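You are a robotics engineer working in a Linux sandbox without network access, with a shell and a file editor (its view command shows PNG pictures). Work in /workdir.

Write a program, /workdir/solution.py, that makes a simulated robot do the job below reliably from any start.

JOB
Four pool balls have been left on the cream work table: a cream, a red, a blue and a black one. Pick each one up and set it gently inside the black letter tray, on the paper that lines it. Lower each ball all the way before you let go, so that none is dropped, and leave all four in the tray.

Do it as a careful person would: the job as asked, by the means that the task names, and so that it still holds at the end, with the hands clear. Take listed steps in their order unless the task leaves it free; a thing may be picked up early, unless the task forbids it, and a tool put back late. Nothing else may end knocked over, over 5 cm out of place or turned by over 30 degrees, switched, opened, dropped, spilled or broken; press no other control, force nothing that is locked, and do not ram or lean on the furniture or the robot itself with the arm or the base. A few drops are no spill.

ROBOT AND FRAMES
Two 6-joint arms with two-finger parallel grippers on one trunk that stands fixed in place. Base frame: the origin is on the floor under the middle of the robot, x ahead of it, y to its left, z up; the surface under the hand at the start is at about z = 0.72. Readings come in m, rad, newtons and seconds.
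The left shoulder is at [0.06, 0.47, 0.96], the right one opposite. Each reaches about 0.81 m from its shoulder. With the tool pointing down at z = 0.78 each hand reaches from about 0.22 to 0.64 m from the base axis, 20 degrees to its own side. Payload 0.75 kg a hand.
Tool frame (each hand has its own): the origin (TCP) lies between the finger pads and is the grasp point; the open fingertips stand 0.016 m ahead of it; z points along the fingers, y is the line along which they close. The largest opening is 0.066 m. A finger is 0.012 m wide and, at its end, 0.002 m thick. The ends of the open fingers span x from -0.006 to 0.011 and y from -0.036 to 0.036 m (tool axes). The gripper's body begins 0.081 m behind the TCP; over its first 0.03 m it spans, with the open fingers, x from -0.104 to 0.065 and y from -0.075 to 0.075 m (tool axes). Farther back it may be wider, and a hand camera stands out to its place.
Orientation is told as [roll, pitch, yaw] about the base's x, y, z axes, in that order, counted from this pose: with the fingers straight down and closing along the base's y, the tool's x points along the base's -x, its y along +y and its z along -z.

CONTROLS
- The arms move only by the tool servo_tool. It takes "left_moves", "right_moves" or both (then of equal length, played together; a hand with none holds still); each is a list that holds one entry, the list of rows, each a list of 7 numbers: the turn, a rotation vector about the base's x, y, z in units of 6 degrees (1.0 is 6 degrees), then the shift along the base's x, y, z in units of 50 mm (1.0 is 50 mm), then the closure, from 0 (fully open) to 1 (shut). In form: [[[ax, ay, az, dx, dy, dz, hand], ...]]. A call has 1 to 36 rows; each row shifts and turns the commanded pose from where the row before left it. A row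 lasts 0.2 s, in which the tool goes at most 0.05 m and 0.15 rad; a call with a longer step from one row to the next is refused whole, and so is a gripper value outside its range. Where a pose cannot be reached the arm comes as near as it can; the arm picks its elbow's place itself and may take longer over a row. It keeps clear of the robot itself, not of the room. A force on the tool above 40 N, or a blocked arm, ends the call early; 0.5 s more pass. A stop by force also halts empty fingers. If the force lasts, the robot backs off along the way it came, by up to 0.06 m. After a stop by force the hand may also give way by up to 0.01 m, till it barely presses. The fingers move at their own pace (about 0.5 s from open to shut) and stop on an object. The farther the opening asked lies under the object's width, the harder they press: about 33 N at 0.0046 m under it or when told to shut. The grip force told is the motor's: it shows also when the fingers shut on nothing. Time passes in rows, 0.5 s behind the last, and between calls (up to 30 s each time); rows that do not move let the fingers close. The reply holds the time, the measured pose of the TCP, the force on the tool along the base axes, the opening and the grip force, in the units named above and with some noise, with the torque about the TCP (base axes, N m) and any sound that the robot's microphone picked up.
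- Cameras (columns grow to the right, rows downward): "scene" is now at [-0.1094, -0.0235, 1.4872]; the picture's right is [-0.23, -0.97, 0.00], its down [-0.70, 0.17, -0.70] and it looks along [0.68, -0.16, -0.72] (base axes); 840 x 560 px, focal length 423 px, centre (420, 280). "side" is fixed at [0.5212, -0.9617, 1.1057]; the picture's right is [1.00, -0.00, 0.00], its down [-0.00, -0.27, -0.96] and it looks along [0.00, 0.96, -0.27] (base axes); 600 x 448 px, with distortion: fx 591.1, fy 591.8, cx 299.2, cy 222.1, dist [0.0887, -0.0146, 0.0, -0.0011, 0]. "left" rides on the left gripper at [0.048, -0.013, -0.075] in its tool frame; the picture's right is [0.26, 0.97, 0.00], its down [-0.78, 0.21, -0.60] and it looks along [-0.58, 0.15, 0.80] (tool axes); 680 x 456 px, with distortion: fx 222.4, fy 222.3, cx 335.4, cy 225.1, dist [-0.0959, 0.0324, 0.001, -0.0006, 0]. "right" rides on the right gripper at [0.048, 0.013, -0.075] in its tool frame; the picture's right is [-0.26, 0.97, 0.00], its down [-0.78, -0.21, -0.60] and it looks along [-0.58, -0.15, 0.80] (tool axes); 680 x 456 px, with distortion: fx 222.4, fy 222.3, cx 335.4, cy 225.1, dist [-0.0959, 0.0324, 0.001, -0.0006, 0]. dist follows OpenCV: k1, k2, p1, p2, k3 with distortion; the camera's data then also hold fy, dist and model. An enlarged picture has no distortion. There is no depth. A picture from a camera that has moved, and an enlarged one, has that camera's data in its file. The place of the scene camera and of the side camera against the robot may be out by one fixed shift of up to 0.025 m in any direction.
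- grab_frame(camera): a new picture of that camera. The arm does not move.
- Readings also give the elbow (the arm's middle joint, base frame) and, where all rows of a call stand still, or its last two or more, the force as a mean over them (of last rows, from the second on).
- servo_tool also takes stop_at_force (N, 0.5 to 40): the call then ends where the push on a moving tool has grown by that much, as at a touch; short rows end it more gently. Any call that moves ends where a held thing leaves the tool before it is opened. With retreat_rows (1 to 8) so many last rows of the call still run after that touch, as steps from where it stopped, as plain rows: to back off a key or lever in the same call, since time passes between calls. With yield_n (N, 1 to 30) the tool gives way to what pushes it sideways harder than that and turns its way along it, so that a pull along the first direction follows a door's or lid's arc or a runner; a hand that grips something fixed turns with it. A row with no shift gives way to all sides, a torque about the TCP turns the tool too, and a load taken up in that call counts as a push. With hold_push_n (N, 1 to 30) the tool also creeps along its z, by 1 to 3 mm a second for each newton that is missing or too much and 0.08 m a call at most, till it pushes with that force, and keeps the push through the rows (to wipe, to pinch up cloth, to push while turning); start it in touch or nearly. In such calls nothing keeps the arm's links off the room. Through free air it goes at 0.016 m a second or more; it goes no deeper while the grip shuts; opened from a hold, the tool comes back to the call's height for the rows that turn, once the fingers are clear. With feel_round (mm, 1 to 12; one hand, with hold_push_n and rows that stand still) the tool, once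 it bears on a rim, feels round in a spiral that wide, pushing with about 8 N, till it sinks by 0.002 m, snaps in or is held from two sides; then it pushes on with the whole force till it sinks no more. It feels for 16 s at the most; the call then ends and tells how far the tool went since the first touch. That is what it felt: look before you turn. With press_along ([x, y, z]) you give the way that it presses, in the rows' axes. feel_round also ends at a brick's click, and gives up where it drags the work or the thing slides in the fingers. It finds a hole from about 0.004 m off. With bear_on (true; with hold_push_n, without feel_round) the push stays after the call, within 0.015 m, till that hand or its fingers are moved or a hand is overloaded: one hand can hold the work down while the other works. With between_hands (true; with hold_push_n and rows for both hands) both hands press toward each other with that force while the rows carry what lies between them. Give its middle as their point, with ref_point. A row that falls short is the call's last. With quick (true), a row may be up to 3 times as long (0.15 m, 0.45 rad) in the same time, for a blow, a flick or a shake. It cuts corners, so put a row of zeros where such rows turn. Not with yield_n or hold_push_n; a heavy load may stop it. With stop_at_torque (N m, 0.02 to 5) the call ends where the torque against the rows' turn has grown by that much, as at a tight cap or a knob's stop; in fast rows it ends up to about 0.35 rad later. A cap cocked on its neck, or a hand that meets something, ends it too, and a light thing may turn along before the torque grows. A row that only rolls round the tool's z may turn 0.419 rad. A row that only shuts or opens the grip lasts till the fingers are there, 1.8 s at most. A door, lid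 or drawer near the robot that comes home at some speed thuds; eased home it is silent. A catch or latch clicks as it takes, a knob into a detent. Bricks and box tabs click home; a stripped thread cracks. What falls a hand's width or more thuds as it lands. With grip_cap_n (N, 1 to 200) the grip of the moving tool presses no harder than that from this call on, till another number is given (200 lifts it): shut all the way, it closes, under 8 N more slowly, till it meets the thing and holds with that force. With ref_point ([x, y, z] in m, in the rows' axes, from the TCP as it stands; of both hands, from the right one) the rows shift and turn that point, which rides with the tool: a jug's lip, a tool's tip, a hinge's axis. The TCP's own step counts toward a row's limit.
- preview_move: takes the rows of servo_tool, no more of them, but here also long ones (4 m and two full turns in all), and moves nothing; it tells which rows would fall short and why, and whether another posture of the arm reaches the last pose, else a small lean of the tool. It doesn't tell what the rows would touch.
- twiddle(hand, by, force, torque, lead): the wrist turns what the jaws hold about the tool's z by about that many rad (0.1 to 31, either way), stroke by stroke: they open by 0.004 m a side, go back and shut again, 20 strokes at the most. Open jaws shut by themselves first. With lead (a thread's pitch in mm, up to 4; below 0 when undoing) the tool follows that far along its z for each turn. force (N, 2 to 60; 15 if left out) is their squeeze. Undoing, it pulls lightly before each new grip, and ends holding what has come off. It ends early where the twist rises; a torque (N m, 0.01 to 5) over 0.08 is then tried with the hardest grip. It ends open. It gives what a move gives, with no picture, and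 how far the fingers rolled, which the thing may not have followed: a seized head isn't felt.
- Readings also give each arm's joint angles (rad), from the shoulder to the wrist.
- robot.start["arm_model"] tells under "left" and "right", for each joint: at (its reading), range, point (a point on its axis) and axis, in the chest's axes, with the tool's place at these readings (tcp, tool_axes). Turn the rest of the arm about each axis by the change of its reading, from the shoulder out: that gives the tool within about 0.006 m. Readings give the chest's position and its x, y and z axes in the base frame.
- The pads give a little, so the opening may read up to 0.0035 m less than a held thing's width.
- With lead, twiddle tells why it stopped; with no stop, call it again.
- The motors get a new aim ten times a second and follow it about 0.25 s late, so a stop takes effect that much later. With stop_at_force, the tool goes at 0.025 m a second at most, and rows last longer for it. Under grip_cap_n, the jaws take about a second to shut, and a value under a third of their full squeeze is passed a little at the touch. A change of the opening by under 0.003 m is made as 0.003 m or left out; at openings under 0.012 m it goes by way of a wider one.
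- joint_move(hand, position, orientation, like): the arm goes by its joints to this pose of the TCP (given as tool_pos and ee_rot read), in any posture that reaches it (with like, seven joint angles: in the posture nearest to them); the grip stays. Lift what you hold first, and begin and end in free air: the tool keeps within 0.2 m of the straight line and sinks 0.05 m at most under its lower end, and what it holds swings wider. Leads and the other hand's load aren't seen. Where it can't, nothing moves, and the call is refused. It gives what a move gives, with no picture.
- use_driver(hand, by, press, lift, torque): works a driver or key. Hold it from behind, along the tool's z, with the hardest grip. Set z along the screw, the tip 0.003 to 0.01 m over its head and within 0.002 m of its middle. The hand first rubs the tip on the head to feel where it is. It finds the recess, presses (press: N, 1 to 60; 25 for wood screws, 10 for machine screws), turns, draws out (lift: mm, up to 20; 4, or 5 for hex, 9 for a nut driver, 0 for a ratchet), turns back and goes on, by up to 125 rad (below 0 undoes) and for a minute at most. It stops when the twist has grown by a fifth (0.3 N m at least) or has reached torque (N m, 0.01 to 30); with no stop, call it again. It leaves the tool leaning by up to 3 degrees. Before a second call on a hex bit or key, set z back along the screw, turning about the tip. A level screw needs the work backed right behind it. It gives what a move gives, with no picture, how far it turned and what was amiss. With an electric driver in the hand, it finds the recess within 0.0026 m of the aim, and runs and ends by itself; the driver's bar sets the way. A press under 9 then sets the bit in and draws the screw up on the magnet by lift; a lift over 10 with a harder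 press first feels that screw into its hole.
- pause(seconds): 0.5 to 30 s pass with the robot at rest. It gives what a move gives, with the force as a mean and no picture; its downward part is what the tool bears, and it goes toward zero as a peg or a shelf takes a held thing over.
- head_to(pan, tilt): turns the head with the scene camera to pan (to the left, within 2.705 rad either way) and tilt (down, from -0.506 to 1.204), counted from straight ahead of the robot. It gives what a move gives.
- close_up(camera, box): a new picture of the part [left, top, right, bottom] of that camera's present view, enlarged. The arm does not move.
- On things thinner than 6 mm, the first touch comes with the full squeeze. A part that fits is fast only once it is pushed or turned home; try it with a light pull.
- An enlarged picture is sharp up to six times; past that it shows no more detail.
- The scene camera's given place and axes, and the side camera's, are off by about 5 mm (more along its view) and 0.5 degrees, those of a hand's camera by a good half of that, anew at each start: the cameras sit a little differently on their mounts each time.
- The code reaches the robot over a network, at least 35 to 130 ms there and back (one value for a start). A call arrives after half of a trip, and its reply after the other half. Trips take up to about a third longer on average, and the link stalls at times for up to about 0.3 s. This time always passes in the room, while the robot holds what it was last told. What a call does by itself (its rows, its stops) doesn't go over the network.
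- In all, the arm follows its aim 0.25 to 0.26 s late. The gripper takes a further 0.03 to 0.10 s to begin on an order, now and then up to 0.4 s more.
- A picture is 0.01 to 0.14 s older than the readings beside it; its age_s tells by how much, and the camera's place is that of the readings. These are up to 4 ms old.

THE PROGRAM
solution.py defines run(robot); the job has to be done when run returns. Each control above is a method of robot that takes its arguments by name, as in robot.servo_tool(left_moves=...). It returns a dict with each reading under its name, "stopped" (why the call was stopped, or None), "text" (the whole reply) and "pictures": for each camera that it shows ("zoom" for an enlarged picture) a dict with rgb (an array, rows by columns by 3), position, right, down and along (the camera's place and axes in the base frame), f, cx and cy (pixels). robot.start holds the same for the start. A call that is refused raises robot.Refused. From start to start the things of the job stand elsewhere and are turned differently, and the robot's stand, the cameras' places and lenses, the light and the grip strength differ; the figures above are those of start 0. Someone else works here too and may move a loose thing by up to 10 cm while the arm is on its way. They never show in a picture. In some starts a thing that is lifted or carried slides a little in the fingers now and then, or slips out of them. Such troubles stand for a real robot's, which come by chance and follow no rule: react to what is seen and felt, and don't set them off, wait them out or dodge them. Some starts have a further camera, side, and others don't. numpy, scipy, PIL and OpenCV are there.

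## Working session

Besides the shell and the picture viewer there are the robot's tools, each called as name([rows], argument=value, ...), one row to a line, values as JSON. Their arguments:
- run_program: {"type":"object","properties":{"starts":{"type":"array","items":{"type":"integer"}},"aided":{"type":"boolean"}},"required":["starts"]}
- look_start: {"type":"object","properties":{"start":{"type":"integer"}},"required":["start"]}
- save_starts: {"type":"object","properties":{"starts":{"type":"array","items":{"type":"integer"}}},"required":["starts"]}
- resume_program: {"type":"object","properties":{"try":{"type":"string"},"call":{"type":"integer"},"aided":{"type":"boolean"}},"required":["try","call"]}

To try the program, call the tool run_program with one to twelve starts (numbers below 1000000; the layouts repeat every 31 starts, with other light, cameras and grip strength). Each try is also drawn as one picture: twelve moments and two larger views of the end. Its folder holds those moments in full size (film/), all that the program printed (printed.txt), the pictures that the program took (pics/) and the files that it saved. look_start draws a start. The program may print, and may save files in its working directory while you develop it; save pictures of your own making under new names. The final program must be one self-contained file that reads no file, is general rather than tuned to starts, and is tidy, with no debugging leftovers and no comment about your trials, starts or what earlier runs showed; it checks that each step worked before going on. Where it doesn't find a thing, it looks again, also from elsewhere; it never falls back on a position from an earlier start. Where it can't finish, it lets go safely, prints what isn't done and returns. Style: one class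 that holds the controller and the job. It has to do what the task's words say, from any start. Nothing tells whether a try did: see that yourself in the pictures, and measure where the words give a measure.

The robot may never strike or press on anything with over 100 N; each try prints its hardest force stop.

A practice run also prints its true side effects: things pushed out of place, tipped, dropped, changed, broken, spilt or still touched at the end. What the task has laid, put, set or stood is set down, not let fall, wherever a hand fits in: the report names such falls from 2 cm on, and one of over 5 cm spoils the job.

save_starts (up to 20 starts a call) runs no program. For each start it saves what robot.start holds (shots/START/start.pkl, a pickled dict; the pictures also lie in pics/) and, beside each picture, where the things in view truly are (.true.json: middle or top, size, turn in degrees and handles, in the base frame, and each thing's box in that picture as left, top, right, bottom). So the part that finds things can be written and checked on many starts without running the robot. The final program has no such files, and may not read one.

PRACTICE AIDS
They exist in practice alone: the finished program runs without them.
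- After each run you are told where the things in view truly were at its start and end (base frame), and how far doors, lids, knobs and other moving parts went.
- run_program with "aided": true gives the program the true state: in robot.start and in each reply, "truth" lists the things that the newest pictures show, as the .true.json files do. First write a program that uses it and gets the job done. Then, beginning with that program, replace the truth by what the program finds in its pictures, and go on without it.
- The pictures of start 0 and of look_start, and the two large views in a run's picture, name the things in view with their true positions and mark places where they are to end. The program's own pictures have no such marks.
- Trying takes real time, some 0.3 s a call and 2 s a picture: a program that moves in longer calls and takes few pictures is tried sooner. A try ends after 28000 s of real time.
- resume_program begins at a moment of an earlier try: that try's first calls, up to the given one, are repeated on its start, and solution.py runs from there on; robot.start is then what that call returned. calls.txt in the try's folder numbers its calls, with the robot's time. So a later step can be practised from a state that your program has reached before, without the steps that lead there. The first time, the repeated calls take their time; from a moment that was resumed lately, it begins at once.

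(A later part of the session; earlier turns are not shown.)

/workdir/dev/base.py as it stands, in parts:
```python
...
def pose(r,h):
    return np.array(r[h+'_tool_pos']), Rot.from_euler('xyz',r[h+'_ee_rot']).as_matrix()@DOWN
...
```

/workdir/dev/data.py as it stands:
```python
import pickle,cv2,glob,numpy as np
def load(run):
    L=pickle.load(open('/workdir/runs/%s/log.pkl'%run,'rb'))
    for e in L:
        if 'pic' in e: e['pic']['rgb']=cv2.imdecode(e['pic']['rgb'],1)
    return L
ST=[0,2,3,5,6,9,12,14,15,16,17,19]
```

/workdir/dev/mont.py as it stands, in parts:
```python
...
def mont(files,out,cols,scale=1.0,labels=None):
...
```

View /workdir/dev/m1.png

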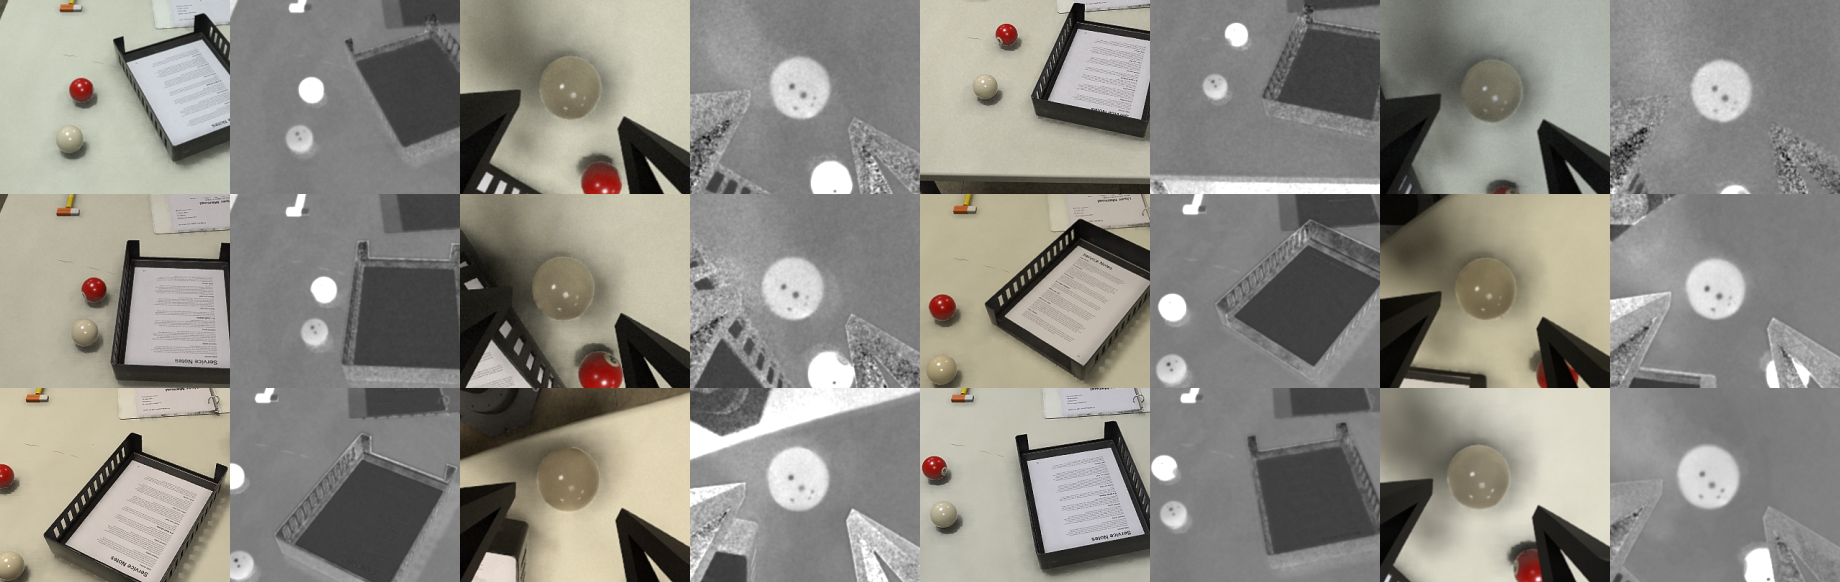

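View /workdir/dev/m2.png

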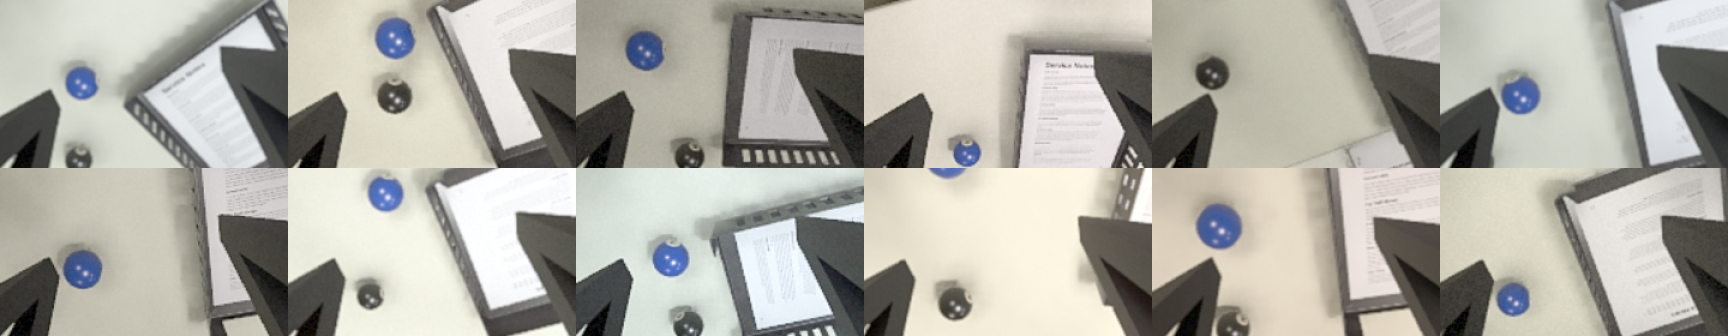

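```bash
cd /workdir/dev; cat > vis.py <<'E'
import cv2
import numpy as np
from scipy.optimize import minimize
from scipy.spatial.transform import Rotation

TABLE_Z = 0.72
RADIUS = 0.0286
PAPER_Z = TABLE_Z + 0.005
RIM_Z = TABLE_Z + 0.065
TRAY_HALF = np.array([0.1725, 0.1275])
PAPER_HALF = np.array([0.14, 0.108])
COLOURS = ("cream", "red", "blue", "black")

class V:
    @staticmethod
    def project(pic, points):
        """Pixel places of points; those behind the camera land outside the picture."""
        d = np.asarray(points, np.float32) - pic["position"].astype(np.float32)
        x, y, z = np.moveaxis(d @ np.float32([pic["right"], pic["down"], pic["along"]]).T, -1, 0)
        z = np.maximum(z, 1e-3)
        x, y = np.clip(x / z, -4, 4), np.clip(y / z, -4, 4)
        if pic.get("dist") is not None:
            k1, k2, p1, p2, k3 = map(float, pic["dist"])
            r2 = x * x + y * y
            gain = 1 + r2 * (k1 + r2 * (k2 + r2 * k3))
            x, y = (x * gain + 2 * p1 * x * y + p2 * (r2 + 2 * x * x),
                    y * gain + p1 * (r2 + 2 * y * y) + 2 * p2 * x * y)
        return np.stack([pic["cx"] - 0.5 + pic["f"] * x,
                         pic["cy"] - 0.5 + pic.get("fy", pic["f"]) * y], -1).astype(np.float32)

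    @staticmethod
    def sample(image, pixels):
        """Values of a one-channel image at pixel places; zero outside it."""
        flat = pixels.reshape(-1, 2)
        padded = np.zeros((-(-len(flat) // 1024) * 1024, 2), np.float32)
        padded[:len(flat)] = flat
        values = cv2.remap(image, padded.reshape(-1, 1024, 2), None, cv2.INTER_LINEAR)
        return values.ravel()[:len(flat)].reshape(pixels.shape[:-1])

    @staticmethod
    def ramp(value, low, high):
        return np.clip((value - low) / (high - low), 0, 1).astype(np.float32)

    def read_colours(self, pic):
        """Adds maps of how much each pixel looks like each ball, the paper or a light top."""
        rgb = cv2.GaussianBlur(pic["rgb"].astype(np.float32), (0, 0), 0.8)
        low = rgb.min(2)[::4, ::4]
        lit = rgb[::4, ::4][low >= np.percentile(low, 80)]
        r, g, b = np.moveaxis(rgb / np.median(lit, 0), -1, 0) + 0.03
        value = np.maximum(np.maximum(r, g), b)
        warm = np.log(r / b)
        red = self.ramp((r - g) / (r + g + 0.06), 0.12, 0.35)
        blue = self.ramp((b - r) / (b + r + 0.06), 0.12, 0.35)
        light = self.ramp(value, 0.22, 0.4)
        plain = (1 - red) * (1 - blue)
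        pic["like"] = {"red": red, "blue": blue, "black": (1 - light) * plain,
                       "cream": np.clip(warm / 0.1, 0, 2.5) * light * plain}
        pic["edge"] = {"red": r - g, "blue": b - r, "black": -np.sqrt(value),
                       "cream": 3 * np.clip(warm, -0.2, 0.35) * light}
        pic["light"] = light * plain
        pic["paper"] = light * plain * self.ramp(warm, 0.06, -0.04)
        pic["open"] = np.ones_like(r)
        return pic

    @staticmethod
    def outline(pic, centres, sizes, count):
        """Points on rings round balls as the camera sees them; size 1 is the silhouette."""
        ray = np.float32(centres - pic["position"])
        reach = np.linalg.norm(ray, axis=-1, keepdims=True)
        ray = ray / reach
        u = np.cross(np.float32(pic["down"]), ray)
        u /= np.linalg.norm(u, axis=-1, keepdims=True)
        v = np.cross(ray, u)
        turn = np.linspace(0, 2 * np.pi, count, endpoint=False, dtype=np.float32)[:, None]
        spokes = np.cos(turn) * u[..., None, :] + np.sin(turn) * v[..., None, :]
        spokes *= (RADIUS / np.sqrt(np.maximum(1 - (RADIUS / reach) ** 2, 0.1)))[..., None]
        return (np.float32(centres)[..., None, None, :]
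                + spokes[..., None, :] * np.float32(sizes)[:, None])

    def ball_scores(self, pic, colour, centres):
        """How well a ball of this colour at each of the centres explains the picture, 0 to 1."""
        pixels = self.project(pic, self.outline(pic, centres, [0.35, 0.8, 1.2], 24))
        like, seen = self.sample(pic["like"][colour], pixels), self.sample(pic["open"], pixels)
        core = np.minimum(like[..., :2], 1) * seen[..., :2]
        filled = core.sum((-1, -2)) / (seen[..., :2].sum((-1, -2)) + 1e-3)
        rim = seen[..., 1] * seen[..., 2]
        step = (np.clip(like[..., 1] - like[..., 2], 0, 1) * rim).sum(-1)
        return filled * step / np.maximum(rim.sum(-1), 12)

    def fit_ball(self, pic, colour, centre):
        """Fits the silhouette near a guess; gives the centre and the share of outline that fits."""
        count = 72
        rng = np.random.default_rng(0)
        share = 0.0
        for span in (0.35, 0.15):
            sizes = np.linspace(1 - span, 1 + span, 41)
            points = self.outline(pic, centre, sizes, count)
            pixels = self.project(pic, points)
            size_px = np.linalg.norm(pixels[:, 20] - pixels[:, 20].mean(0), axis=1).mean()
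            profile = cv2.GaussianBlur(self.sample(pic["edge"][colour], pixels), (0, 1),
                                       max(0.6, 14 / (size_px * span)))
            seen = cv2.erode(self.sample(pic["open"], pixels), np.ones((1, 7))) > 0.99
            fall = -np.gradient(profile, axis=1) * seen * 20 / (size_px * span)
            at = fall[:, 1:-1].argmax(1) + 1
            spokes = np.arange(count)
            before, peak, after = (fall[spokes, at + k] for k in (-1, 0, 1))
            good = (peak > 0.012) & (before > 0) & (after > 0) & (peak >= np.maximum(before, after))
            if good.sum() < 18:
                return centre, 0.0
            part = 0.5 * (before - after) / np.minimum(before - 2 * peak + after, -1e-6)
            edge = points[spokes, at] + part[:, None] * (points[:, 1] - points[:, 0])
            rays = (edge - pic["position"])[good]
            rays /= np.linalg.norm(rays, axis=1, keepdims=True)
            tolerance = max(0.7, 0.015 * size_px) / pic["f"]

            def misses(cones):
                norm = np.linalg.norm(cones, axis=-1, keepdims=True)
                return np.abs(np.arccos(np.clip(cones @ rays.T / norm, -1, 1))
                              - np.arccos(np.clip(1 / norm, -1, 1)))

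            triples = np.argsort(rng.random((150, len(rays))), axis=1)[:, :3]
            cones = np.linalg.pinv(rays[triples]).sum(-1)
            cone = cones[np.minimum(misses(cones), tolerance).sum(1).argmin()]
            for _ in range(3):
                fits = misses(cone) < 1.5 * tolerance
                if fits.sum() < 12:
                    return centre, 0.0
                cone = np.linalg.lstsq(rays[fits], np.ones(fits.sum()), rcond=None)[0]
            sine = np.sqrt(max(1 - 1 / (cone @ cone), 1e-6))
            centre = pic["position"] + cone / np.linalg.norm(cone) * RADIUS / sine
            share = fits.sum() / count
        return centre, share

    @staticmethod
    def grid(middle, half, step):
        axes = [m + np.arange(-h, h + 1e-9, s) for m, h, s in
                zip(middle, half, np.broadcast_to(step, len(middle)))]
        return np.stack(np.meshgrid(*axes, indexing="ij"), -1).reshape(-1, len(middle))

    @staticmethod
    def to_level(pic, point, z):
        ray = point - pic["position"]
        return pic["position"] + ray * (z - pic["position"][2]) / ray[2]

    def find_ball(self, pic, colour, centres):
        """The best ball of this colour near the given centres, as (centre, score, share)."""
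        like = cv2.blur(np.minimum(pic["like"][colour], 1), (7, 7))
        centres = centres[self.sample(like, self.project(pic, centres)) > 0.25]
        if not len(centres):
            return None
        scores = self.ball_scores(pic, colour, centres)
        out=[]
        for _ in range(3):
            guess = centres[scores.argmax()]
            s=scores.max()
            centre, share = self.fit_ball(pic, colour, guess)
            ratio = np.linalg.norm(centre - pic["position"]) / np.linalg.norm(guess - pic["position"])
            out.append((centre,s,share,ratio,self.ball_scores(pic,colour,centre[None])[0]))
            scores=np.where(np.linalg.norm(centres-guess,axis=1)<RADIUS,0,scores)
        return out
E
cat > t2.py <<'E'
from data import *; from vis import *; from base import pose
import time
v=V()
np.set_printoptions(precision=1,suppress=True,linewidth=200)
for s in ST:
    L=load('003_start%d'%s)
    T=[np.array(t['centre']) for t in L[0]['truth'] if 'ball' in t['name']]
    pic=v.read_colours(L[1]['pic'])
    t0=time.time()
    line=''
    for c,t in zip(COLOURS,T):
        o=v.find_ball(pic,c,v.grid([0.6,-0.1,TABLE_Z+RADIUS],[0.4,0.7,0],0.005))
        line+=' | %s %.2f %.2f %.2f /%.2f %.2f'%((v.to_level(pic,o[0][0],0.7486)-t)[:2]*1000,o[0][1],o[0][2],o[0][3],o[1][1],o[1][2])
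    print(s,line,'%.1f'%(time.time()-t0))
for s in ST:
    L=load('003_start%d'%s)
    line='';k=0
    for e in L:
        if isinstance(e['tag'],tuple) and 'ball' in e['tag'][0]:
            c=COLOURS[k//3];k+=1
            pic=v.read_colours(e['pic']); t=np.array(e['tag'][2])
            o=v.find_ball(pic,c,v.grid(t,[0.12,0.12,0],0.004))
            if k%3!=2: line+=' %s %.2f %.2f%s'%(((o[0][0]-t)*1000).round().astype(int),o[0][1],o[0][2],'|' if k%3==0 else '')
    print(s,line)
E
python3 t2.py
```

```text
0  | [8.8 3.4] 0.95 0.96 1.02 /0.57 0.72 | [12.4  3.9] 0.87 1.00 1.04 /0.08 1.00 | [ 11.9 -12.3] 0.79 0.92 1.07 /0.06 0.40 | [ 85.4 352.1] 0.53 0.22 0.20 /0.52 0.86 0.1
2  | [8.4 0.1] 0.98 0.83 1.03 /0.68 0.57 | [11.6 -3. ] 0.74 0.86 1.04 /0.05 0.29 | [  6.5 -14. ] 0.93 1.00 1.07 /0.06 0.85 | [  9.8 -14.9] 0.61 0.89 1.03 /0.48 0.17 0.1
3  | [33.1  9.1] 0.95 0.92 1.01 /0.81 0.94 | [39.8  7.7] 0.84 0.89 1.02 /0.12 0.76 | [ 39.8 -11.9] 0.70 0.85 1.03 /0.14 0.57 | [ 45.7 -14.9] 0.64 0.88 1.01 /0.44 0.26 0.1
5  | [10.  -0.9] 0.98 0.81 1.03 /0.57 0.82 | [13.9 -0.9] 0.93 0.89 1.06 /0.08 0.39 | [12.  -8.6] 0.70 0.86 1.06 /0.08 0.32 | [ 13.6 -10.2] 0.63 0.92 1.05 /0.59 0.22 0.1
6  | [21.2  8.4] 0.97 1.00 1.01 /0.61 0.75 | [24.4  7.7] 0.95 0.94 1.04 /0.08 0.93 | [21.2 -7.2] 0.89 1.00 1.07 /0.07 0.25 | [ 20.9 -10. ] 0.64 0.88 1.03 /0.55 0.21 0.1
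9  | [16.7 21.9] 0.93 0.89 1.02 /0.69 0.00 | [20.1 22.9] 0.91 1.00 1.06 /0.08 0.72 | [14.2  8.9] 0.71 0.85 1.08 /0.06 0.83 | [19.2  8.8] 0.64 0.94 1.04 /0.44 0.62 0.1
12  | [20.1 23. ] 0.97 1.00 1.01 /0.70 0.71 | [25.2 24.6] 0.95 1.00 1.02 /0.08 1.00 | [23.5  5.7] 0.88 0.96 1.08 /0.07 0.43 | [26.6  6.2] 0.63 0.90 1.03 /0.55 0.25 0.1
14  | [23. -1.] 0.94 0.85 1.03 /0.69 0.00 | [23.8 -1.8] 0.95 1.00 1.04 /0.09 0.57 | [ 25.8 -13.1] 0.73 0.86 1.04 /0.08 1.00 | [ 30.6 -13.4] 0.58 0.92 1.02 /0.46 0.17 0.1
15  | [7.7 2.7] 0.96 0.94 1.02 /0.55 0.74 | [15.6  2.5] 0.75 0.90 1.03 /0.12 0.75 | [ 3.4 -7. ] 0.95 0.94 1.06 /0.06 0.58 | [  5.7 -11.7] 0.66 0.88 1.03 /0.32 0.26 0.1
16  | [6.2 8.6] 0.98 0.90 1.03 /0.61 0.00 | [8.9 7.7] 0.82 0.88 1.03 /0.10 0.86 | [ 8.  -1.6] 0.86 1.00 1.10 /0.07 0.40 | [ 9.  -1.8] 0.61 0.88 1.04 /0.54 0.00 0.1
17  | [ 8.7 10.7] 0.98 0.85 1.03 /0.58 0.00 | [8.7 6.8] 0.71 0.93 1.04 /0.11 0.62 | [2.5 1.2] 0.86 0.90 1.06 /0.06 0.96 | [2.1 1.3] 0.62 0.94 1.05 /0.58 0.00 0.1
19  | [10.5 -9.2] 0.97 0.82 1.04 /0.69 0.25 | [11.1 -9.4] 0.76 0.90 1.03 /0.08 0.94 | [ 11.7 -17.9] 0.77 0.83 1.05 /0.05 0.86 | [ 14.9 -18.2] 0.83 0.90 1.04 /0.41 0.21 0.1
0  [  6  -1 -12] 0.99 0.96 [ 1 -3 -7] 1.00 0.86| [  8   1 -16] 0.99 1.00 [ 2 -2 -8] 0.97 0.99| [ 10   2 -18] 0.88 1.00 [ 5  3 -9] 0.98 1.00| [ 10  -2 -18] 0.69 0.93 [ 6  0 -9] 0.92 0.89|
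2  [ 7  5 -3] 0.98 1.00 [4 0 2] 0.97 0.79| [ 6  6 -6] 0.99 0.94 [3 1 1] 0.99 0.89| [  5  -4 -18] 0.96 1.00 [ 3 -3 -8] 0.94 0.90| [  4  -5 -14] 0.80 0.93 [ 3 -3 -6] 0.95 0.90|
3  [  6   2 -10] 1.00 0.99 [ 3 -1 -7] 0.99 0.81| [  8 -11  -5] 0.71 0.81 [ 2 -9 -1] 0.71 0.94| [ -2  -3 -13] 0.93 0.90 [-1  0 -6] 0.92 0.83| [  2   2 -17] 0.67 0.92 [-92  23 115] 0.49 0.00|
5  [  1  -7 -13] 1.00 1.00 [ 3 -4 -9] 0.99 1.00| [  4  -6 -14] 0.99 1.00 [ 4 -1 -7] 0.97 0.97| [  7  -7 -20] 0.86 0.90 [  4  -3 -10] 0.80 0.88| [  4  -9 -19] 0.82 0.96 [  3  -4 -10] 0.92 0.90|
6  [ 9 -8 -5] 0.99 1.00 [  1 -11  -3] 0.99 0.86| [12 -6 -9] 1.00 0.93 [ 1 -9 -3] 1.00 0.89| [  9  -2 -18] 0.95 1.00 [ 4  1 -9] 0.92 0.90| [  7  -7 -15] 0.84 0.93 [ 4 -2 -8] 0.78 0.89|
9  [ 4  0 -7] 1.00 1.00 [ 1 -2 -2] 1.00 0.99| [ 6  0 -9] 0.99 1.00 [ 0 -2 -3] 0.98 0.93| [  7   1 -16] 0.95 1.00 [ 2  0 -5] 0.95 0.86| [  5  -2 -13] 0.69 1.00 [ 2 -3 -5] 0.86 0.97|
12  [ 10  -7 -11] 1.00 1.00 [ 6 -7 -7] 1.00 0.96| [ 12  -3 -14] 1.00 0.94 [ 7 -4 -5] 0.99 0.90| [ -4  10 -19] 0.95 0.92 [-1  1 -9] 0.93 0.88| [ -3  10 -18] 0.77 0.94 [-1  2 -9] 0.84 0.90|
14  [ 4  0 -4] 1.00 1.00 [ 3 -1 -1] 0.99 0.85| [ 6  0 -9] 0.98 0.94 [ 3 -1 -1] 0.97 0.90| [ -3  10 -16] 0.91 1.00 [-2  5 -6] 0.93 0.93| [  9   1 -12] 0.66 0.90 [ 5 -2 -5] 0.52 0.85|
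15  [ 9 -3 -7] 0.99 0.92 [ 4 -5 -4] 0.99 0.78| [  5 -11   0] 0.96 0.88 [ -3 -11   3] 0.95 0.88| [ -8  15 -12] 0.97 1.00 [-6  5 -4] 0.96 0.94| [  1  16 -14] 0.81 0.93 [-1  5 -6] 0.90 0.90|
16  [ 5 -2 -6] 0.99 1.00 [ 2 -4 -3] 1.00 0.89| [ 5  1 -9] 0.98 0.92 [ 2 -2 -3] 0.99 0.88| [ 10   0 -19] 0.88 0.99 [  8   0 -10] 0.91 0.89| [ 14   1 -10] 0.68 0.92 [ 9  0 -4] 0.62 0.86|
17  [ 6  2 -8] 1.00 1.00 [ 3  0 -5] 0.99 1.00| [11 -6 -6] 0.91 0.71 [ 2 -5  0] 0.87 0.88| [ -2  -8 -10] 0.95 0.92 [-2 -4 -2] 0.94 0.89| [ -1  -4 -14] 0.75 0.92 [-2 -1 -5] 0.80 0.86|
19  [  0 -20  -9] 0.99 1.00 [  0 -13  -5] 0.98 0.94| [  6 -17 -12] 0.97 1.00 [  2 -11  -5] 0.98 0.94| [-5 -6 -8] 0.95 0.92 [-4 -8  2] 0.96 0.86| [-6 -4 -7] 0.84 1.00 [-4 -5  2] 0.88 1.00|
```

```bash
cd /workdir/dev; cat > t3.py <<'E'
from data import *; from vis import *; from mont import *
v=V(); ims=[]
for s in (3,14,9):
    L=load('003_start%d'%s);k=0
    for e in L:
        if isinstance(e['tag'],tuple) and 'ball' in e['tag'][0]:
            c=COLOURS[k//3];k+=1
            if k%3: continue
            pic=v.read_colours(e['pic']); t=np.array(e['tag'][2])
            o=v.find_ball(pic,c,v.grid(t,[0.03,0.03,0],0.004))
            px=v.project(pic,v.outline(pic,o[0][0],[1.0],36))[:,0]
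            m=px.mean(0).astype(int)
            im=cv2.resize(pic['rgb'][m[1]-55:m[1]+55,m[0]-55:m[0]+55,::-1],None,fx=4,fy=4,interpolation=cv2.INTER_CUBIC)
            for p in px: cv2.circle(im,tuple(((p-m+55+.5)*4).astype(int)),1,(0,255,0),-1)
            ims.append(im)
mont(ims,'m1.png',4,0.9)
E
python3 t3.py
```

```text
(no output)
```

View /workdir/dev/m1.png

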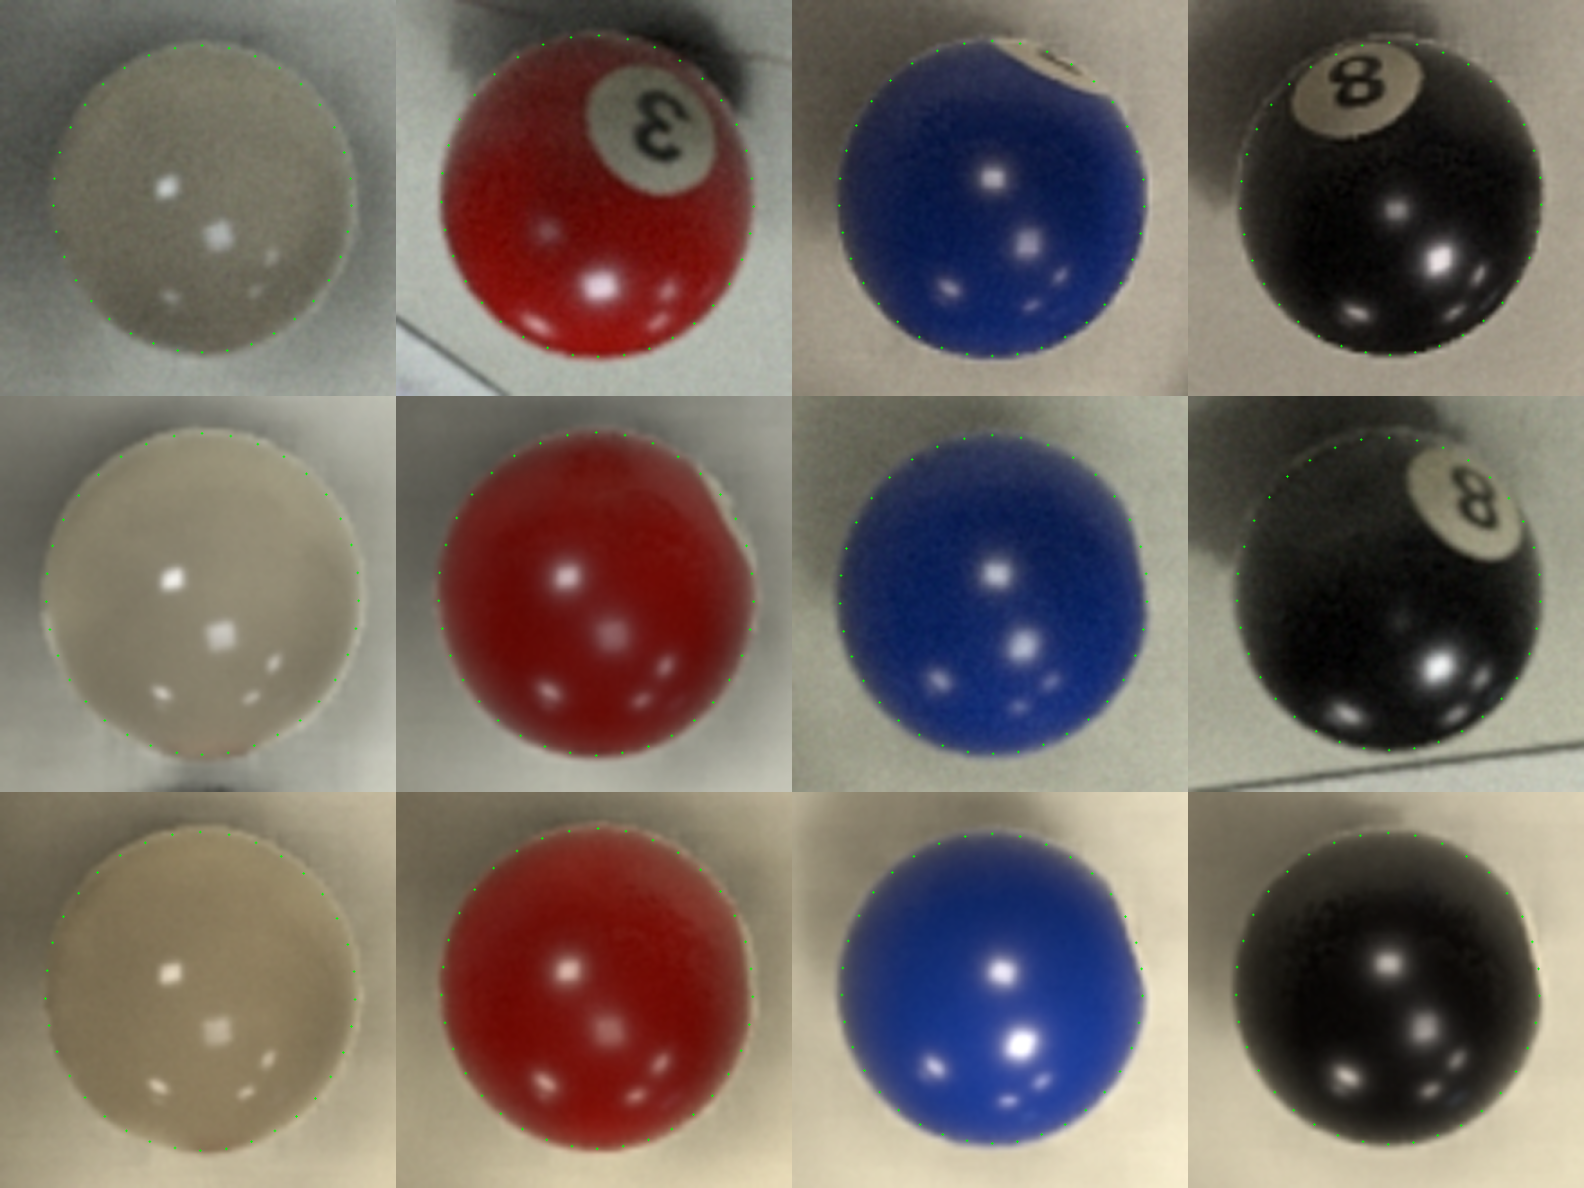

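```bash
cd /workdir/dev; cat > t4.py <<'E'
from data import *; from vis import *; from base import pose
v=V(); D={c:[] for c in COLOURS}
np.set_printoptions(precision=2,suppress=True,linewidth=200)
for s in ST:
    L=load('003_start%d'%s);k=0;M={'left':[],'right':[]}
    for e in L:
        if isinstance(e['tag'],tuple) and 'ball' in e['tag'][0]:
            c=COLOURS[k//3];k+=1
            pic=v.read_colours(e['pic']); t=np.array(e['tag'][2]); t[2]=0.7486
            o=v.find_ball(pic,c,v.grid(t,[0.03,0.03,0],0.004))[0]
            r=np.linalg.norm(o[0]-pic['position']); rt=np.linalg.norm(t-pic['position'])
            if o[2]>0.5: D[c].append((e['tag'][1],np.arcsin(RADIUS/rt)*222.4,(np.arcsin(RADIUS/rt)-np.arcsin(RADIUS/r))*222.4))
            p,R=pose(e['r'],e['cam']); M[e['cam']].append(R.T@(pic['position']-p)*1000)
    if s<7: print(s,[(np.mean(m,0),np.std(m,0)) for m in M.values()])
for c in COLOURS:
    d=np.array(D[c]); print(c,[(d[d[:,0]==k,1].mean().round(1),d[d[:,0]==k,2].mean().round(2),d[d[:,0]==k,2].std().round(2)) for k in (0.16,0.11,0.07)])
E
python3 t4.py | sed 's/np.float64//g; s/array//g'
```

```text
0 [(([ 48.1 , -13.01, -75.09]), ([0.27, 0.17, 0.25])), (([ 47.43,  12.25, -74.66]), ([0.19, 0.2 , 0.13]))]
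2 [(([ 48.4 , -12.75, -74.94]), ([0.17, 0.14, 0.22])), (([ 49.12,  12.67, -74.73]), ([0.12, 0.18, 0.15]))]
3 [(([ 48.  , -12.58, -75.02]), ([0.3 , 0.21, 0.17])), (([ 48.21,  13.85, -74.84]), ([0.1 , 0.13, 0.14]))]
5 [(([ 48.06, -12.82, -74.94]), ([0.18, 0.17, 0.12])), (([ 47.37,  12.45, -74.78]), ([0.1 , 0.11, 0.09]))]
6 [(([ 48.08, -12.52, -75.11]), ([0.18, 0.18, 0.18])), (([ 48.09,  13.74, -74.83]), ([0.15, 0.15, 0.19]))]
cream [((26.3), (0.93), (0.34)), ((32.9), (1.09), (0.52)), ((41.6), (1.29), (0.77))]
red [((25.4), (1.13), (0.3)), ((32.7), (1.08), (0.48)), ((41.7), (0.96), (0.75))]
blue [((26.6), (1.6), (0.46)), ((32.8), (1.57), (0.7)), ((41.7), (1.53), (1.18))]
black [((25.5), (1.42), (0.32)), ((32.7), (1.53), (0.59)), ((41.8), (1.65), (0.99))]
```

```bash
cd /workdir/dev; python3 - <<'E'
s=open('vis.py').read()
s=s[:s.index('    def find_ball')]
s=s.replace('''            sine = np.sqrt(max(1 - 1 / (cone @ cone), 1e-6))
''','''            sine = np.sin(np.arccos(min(1 / np.linalg.norm(cone), 1)) + RIM_PX / pic["f"])
''').replace('COLOURS =','''RIM_PX = 1.2
FINGER = np.array([[(x, y, z) for x in xs for y in ys] for z, xs, ys in (
    (0.016, (-0.006, 0.008), (0.0, 0.003)),
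    (-0.036, (-0.028, 0.030), (0.0, 0.030)),
    (-0.070, (-0.022, 0.024), (0.0, 0.030)))])
HAND_BOXES = np.array([[(-0.028, -0.082, -0.105), (0.028, 0.082, -0.068)],
                       [(0.028, -0.026, -0.098), (0.068, 0.026, -0.068)],
                       [(-0.125, -0.026, -0.145), (-0.028, 0.026, -0.090)],
                       [(-0.040, -0.030, -0.220), (0.030, 0.030, -0.105)]])
DOWN = np.diag([-1.0, 1.0, -1.0])
COLOURS =''')
s+='''
    def find_ball(self, pic, colour, centres, least=0.5):
        """The centre of the ball of this colour near one of the given centres, or None."""
        like = cv2.blur(np.minimum(pic["like"][colour], 1) * pic["open"], (7, 7))
        centres = centres[self.sample(like, self.project(pic, centres)) > 0.2]
        if not len(centres):
            return None
        scores = self.ball_scores(pic, colour, centres)
        best, best_merit = None, 0.0
        for _ in range(6):
            score, guess = scores.max(), centres[scores.argmax()]
            if score < max(0.2, best_merit):
                break
            scores = np.where(np.linalg.norm(centres - guess, axis=1) < RADIUS / 2, 0, scores)
            centre, share = self.fit_ball(pic, colour, guess)
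            ranges = np.linalg.norm([centre, guess] - pic["position"], axis=1)
            if share < least or not 0.82 < ranges[0] / ranges[1] < 1.2:
                continue
            score = self.ball_scores(pic, colour, centre[None])[0]
            if score > 0.3 and score * share > best_merit:
                best, best_merit = centre, score * share
                self.q=(score,share)
        return best

    @staticmethod
    def from_tray(trays, local):
        """Base-frame places of points given in the frame of each tray (x, y, yaw)."""
        x, y, yaw = np.moveaxis(np.asarray(trays, np.float32)[..., None, :3], -1, 0)
        u, v, z = np.float32(local).T
        cos, sin = np.cos(yaw), np.sin(yaw)
        return np.stack(np.broadcast_arrays(x + cos * u - sin * v, y + sin * u + cos * v, z), -1)

    @staticmethod
    def into_tray(trays, points):
        """The places (along, across) of base-frame points in the tray's frame."""
        x, y, yaw = np.moveaxis(np.asarray(trays), -1, 0)[:3]
        dx, dy = points[..., 0] - x, points[..., 1] - y
        return np.stack([np.cos(yaw) * dx + np.sin(yaw) * dy,
                         np.cos(yaw) * dy - np.sin(yaw) * dx], -1)

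    @staticmethod
    def border(half, z, count):
        """Points along the four sides of a level rectangle."""
        run = np.linspace(-0.9, 0.9, count)
        ends = [(s * half[0], t * half[1], z) for s in (-1, 1) for t in run]
        return np.array(ends + [(t * half[0], s * half[1], z) for s in (-1, 1) for t in run])

    def tray_scores(self, pic, trays, inset):
        """How well trays (x, y, yaw) explain a picture: paper, a black frame, a light table."""
        count = 5 if inset > 0.008 else 14
        rings = ((PAPER_HALF - inset, PAPER_Z), (PAPER_HALF + inset, PAPER_Z),
                 (PAPER_HALF / 2, PAPER_Z), (TRAY_HALF, RIM_Z - 0.008))
        points = self.from_tray(trays, np.concatenate([self.border(*r, count) for r in rings]))
        pixels = self.project(pic, points)
        shape = (len(trays), len(rings), -1)
        paper, light, seen = (self.sample(pic[k], pixels).reshape(shape)
                              for k in ("paper", "light", "open"))
        at_rim = self.into_tray(trays[:, None], self.to_level(pic, points, RIM_Z))
        seen[:, :3] *= self.ramp((TRAY_HALF - np.abs(at_rim)).min(-1), 0.002, 0.01).reshape(shape)[:, :3]
        seen[:, 3, :2 * count] = 0

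        def mean(values, weights):
            return (values * weights).sum(-1) / (weights.sum(-1) + 0.1 * count)

        return (2 * mean(paper[:, 0] - light[:, 1], seen[:, 0] * seen[:, 1])
                + mean(paper[:, 2], seen[:, 2]) + mean(1 - light[:, 3], seen[:, 3])) / 4

    def find_tray(self, pic):
        """The tray's (x, y, yaw) and the score of the fit."""
        trays = self.grid([0.52, 0.0, 0.0], [0.26, 0.3, np.pi / 2], [0.015, 0.015, np.pi / 20])
        scores = self.tray_scores(pic, trays, 0.011)
        found = []
        for _ in range(3):
            tray = trays[scores.argmax()]
            scores = np.where(np.abs(trays - tray).dot([1, 1, 0.1]) < 0.05, -1, scores)
            for step, inset in ((0.005, 0.007), (0.002, 0.004), (0.001, 0.002)):
                near = self.grid(tray, [3 * step, 3 * step, 18 * step], [step, step, 6 * step])
                tray = near[self.tray_scores(pic, near, inset).argmax()]
            found.append((self.tray_scores(pic, tray[None], 0.006)[0], tuple(tray)))
        score, tray = max(found)
        return np.array(tray), score

    def camera_lift(self, pic, tray):
        """How much higher the camera is than told, from the size at which it shows the paper."""
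        sight = np.append(tray[:2], PAPER_Z) - pic["position"]
        sight = sight / sight[2]
        lifts = np.arange(-0.04, 0.0401, 0.004)
        near = self.grid(tray, [0.004, 0.004, 0.012], [0.001, 0.001, 0.006])
        scores = np.array([self.tray_scores(dict(pic, position=pic["position"] + lift * sight),
                                            near, 0.001).max() for lift in lifts])
        weights = np.maximum(scores - scores.max() + 0.02, 0)
        return lifts @ weights / weights.sum()

    @staticmethod
    def hand_parts(opening):
        """Convex parts of the hand, each as eight corners in the tool frame."""
        parts = [(FINGER[k:k + 2].reshape(-1, 3) + [0, opening / 2, 0]) * [1, side, 1]
                 for side in (1, -1) for k in (0, 1)]
        return np.array(parts + [[(x, y, z) for z in box[:, 2] for x in box[:, 0] for y in box[:, 1]]
                                 for box in HAND_BOXES])
'''
s=s.replace('''        return pic["position"] + ray * (z - pic["position"][2]) / ray[2]''','''        return pic["position"] + ray * (z - pic["position"][2]) / ray[..., 2:]''')
open('vis.py','w').write(s)
E
cat > t5.py <<'E'
from data import *; from vis import *; from base import pose; from mont import *
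import time
v=V()
np.set_printoptions(precision=1,suppress=True,linewidth=200)
for s in ST:
    L=load('003_start%d'%s)
    T=[np.array(t['centre']) for t in L[0]['truth'] if 'ball' in t['name']]
    tr=[t for t in L[0]['truth'] if 'tray' in t['name']][0]
    pic=v.read_colours(L[1]['pic'])
    t0=time.time()
    tray,sc=v.find_tray(pic); lift=v.camera_lift(pic,tray)
    pic['position']=pic['position']+[0,0,lift]
    tray,sc2=v.find_tray(pic)
    e=(tray[:2]-tr['centre'][:2])*1000
    line='%s yaw %.1f sc %.2f %.2f lift %.0f'%(e,(np.degrees(tray[2])-tr['yaw'])%180-90,sc,sc2,lift*1000)
    for c,t in zip(COLOURS,T):
        o=v.find_ball(pic,c,v.grid([0.6,-0.1,TABLE_Z+RADIUS],[0.4,0.7,0],0.005))
        line+=' | %s'%((v.to_level(pic,o,0.7486)-t)[:2]*1000-e)
    for x in L:
        if x['tag']=='over':
            p=v.read_colours(x['pic']); p['position']=p['position']+[0,0,lift]
            t2,sc=v.find_tray(p); line+=' over %s %.2f'%((t2-tray)[:2]*1000,sc)
    print(s,line,'%.1f'%(time.time()-t0))
L=pickle.load(open('../runs/002_start0/log.pkl','rb'))
ims=[]
for i,cam in((0,'side'),(1,'side'),(8,'right'),(3,'right')):
    r,g=L[i]; pic=g['pictures'][cam]; p,R=pose(r,'right')
    im=(255*(pic['rgb'][...,::-1]/255.)**0.5).astype(np.uint8).copy()
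    for part in v.hand_parts(r['right_grip_width'])[:8 if cam=='side' else 4]:
        cv2.polylines(im,[cv2.convexHull(v.project(pic,p+part@R.T).clip(-3000,3000).astype(np.int32))],True,(0,255,0))
    ims.append(im)
mont(ims,'m1.png',2,1.0)
E
python3 t5.py
```

```text
0 [38. -8.] yaw 0.2 sc 0.67 0.66 lift 14 | [-19.6  15. ] | [-13.6  15.1] | [-16.4 -10.2] | [ -9.1 -11.9] over [-1.  0.] 0.62 over [-1.  1.] 0.67 1.5
2 [-7. -9.] yaw -0.7 sc 0.66 0.75 lift -20 | [4.9 1.5] | [ 1.8 -1.4] | [0.1 3. ] | [-2.2  2.1] over [0. 0.] 0.70 over [0. 0.] 0.78 1.4
3 [56.  1.] yaw -0.2 sc 0.72 0.73 lift 9 | [-14.3  11.1] | [-5.8  9. ] | [ -7.3 -16.7] | [  0.2 -20.4] over [0. 0.] 0.68 over [-1.  0.] 0.69 1.4
5 [ 39. -11.] yaw 0.1 sc 0.58 0.68 lift 21 | [-15.6  14.6] | [-5.9 14.8] | [-10.4  -6.8] | [ -6.1 -11.9] over [-1.  0.] 0.62 over [-1. -1.] 0.64 1.5
6 [29.  7.] yaw -0.8 sc 0.62 0.62 lift 3 | [-5.7  2. ] | [-2.4  1.3] | [ -5.7 -15.4] | [ -5.6 -18.7] over [ -1. -11.] 0.55 over [ 0. -0.] 0.57 1.5
9 [36. 21.] yaw 0.6 sc 0.69 0.66 lift 14 | [-7.1  6.4] | [-2.   6.8] | [-11.9 -17.7] | [ -2.4 -18.8] over [-1.  0.] 0.64 over [24. -5.] 0.60 1.4
12 [33. 15.] yaw 0.3 sc 0.83 0.83 lift 0 | [-12.8   8. ] | [-7.9  9.6] | [-9.7 -9.3] | [-6.6 -8.6] over [ 0. -0.] 0.73 over [0. 0.] 0.73 1.5
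14 [40. -4.] yaw 0.3 sc 0.67 0.69 lift 13 | [-5.3  7.7] | [-3.5  6.7] | [ -3.3 -13.7] | [  6.  -15.1] over [1. 0.] 0.60 over [0. 0.] 0.63 1.5
15 [32.  3.] yaw -0.4 sc 0.61 0.63 lift 16 | [-12.2   2.8] | [1. 3.] | [-18.3 -15. ] | [-13.5 -23.9] over [ -1. -14.] 0.59 over [ 0. -0.] 0.58 1.5
16 [11.  4.] yaw -0.0 sc 0.74 0.74 lift 1 | [-4.   5.1] | [-1.   4.3] | [-2.  -5.9] | [-0.6 -6.2] over [0. 0.] 0.63 over [-1.  0.] 0.68 1.4
17 [45.  8.] yaw -0.3 sc 0.80 0.74 lift 15 | [-23.7   9.6] | [-19.    3.6] | [-31.  -12.5] | [-26.6 -12.7] over [0. 0.] 0.67 over [0. 0.] 0.62 1.3
19 [ 36. -17.] yaw -0.2 sc 0.77 0.68 lift 19 | [-10.9  15.6] | [-6.8 16.7] | [-11.4  -7.9] | [-3.1 -8.7] over [0. 0.] 0.62 over [-1. -1.] 0.64 1.5
```

View /workdir/dev/m1.png

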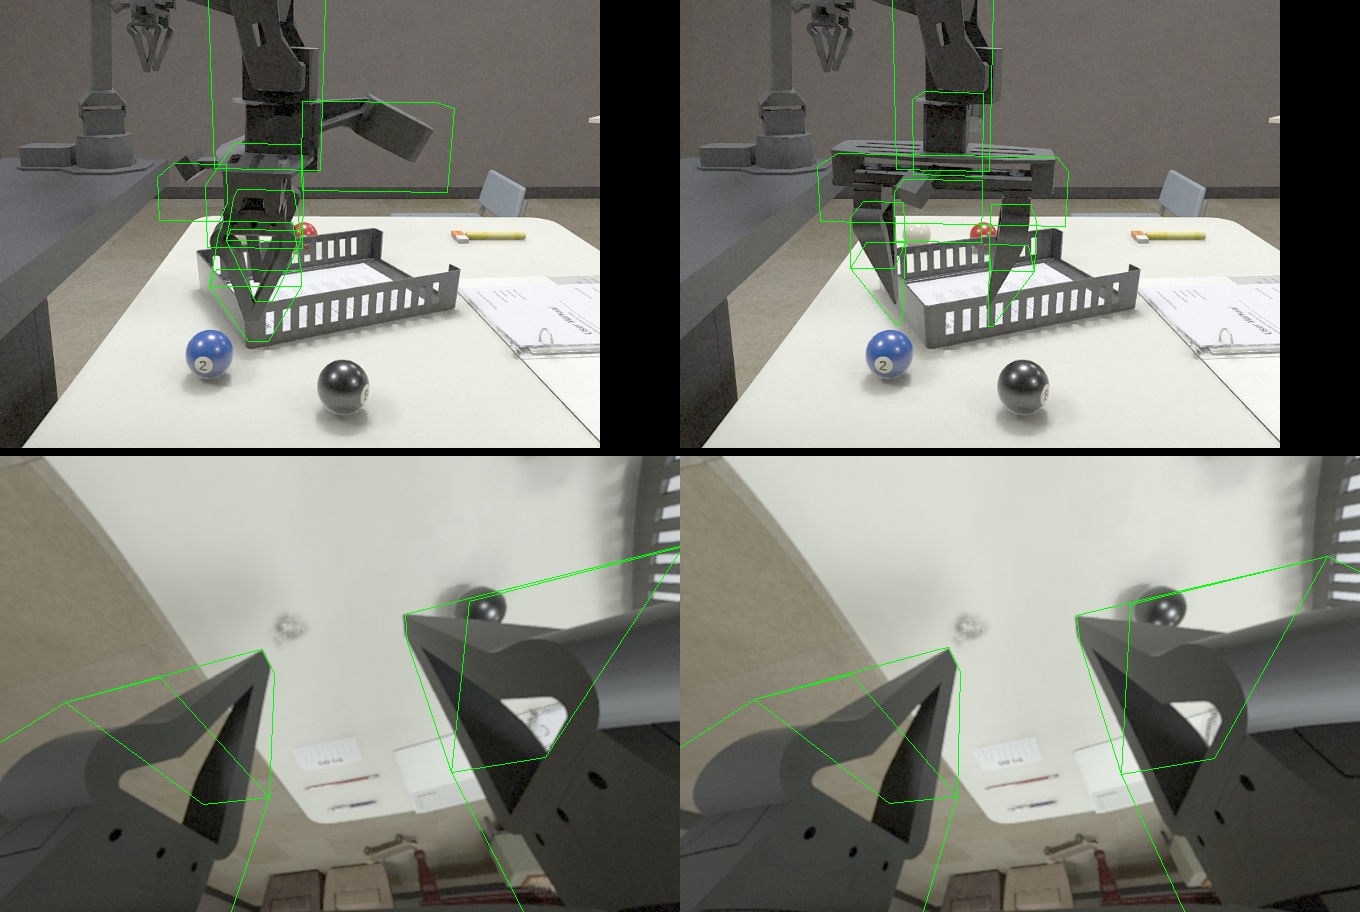

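```bash
cd /workdir/dev; cat > t6.py <<'E'
from data import *; from vis import *; from base import pose; from mont import *
v=V(); ims=[]
for s in (6,17,2):
    L=load('003_start%d'%s)
    pic=v.read_colours(L[1]['pic'])
    tray,sc=v.find_tray(pic)
    m=v.project(pic,np.append(tray[:2],0.73)).astype(int)
    for im in (pic['rgb'][...,::-1].copy(),np.dstack([pic['paper'],pic['light'],pic['light']*0])*255):
        im=cv2.resize(im.astype(np.uint8)[m[1]-120:m[1]+120,m[0]-130:m[0]+130],None,fx=2,fy=2)
        for h,z in((PAPER_HALF,PAPER_Z),(TRAY_HALF,RIM_Z)):
            for p in v.project(pic,v.from_tray(tray,v.border(h,z,10))): cv2.circle(im,tuple(((p-m+[130.5,120.5])*2).astype(int)),1,(0,0,255),-1)
        ims.append(im)
mont(ims[::2]+ims[1::2],'m1.png',3,1.0)
E
python3 t6.py
```

```text
(no output)
```

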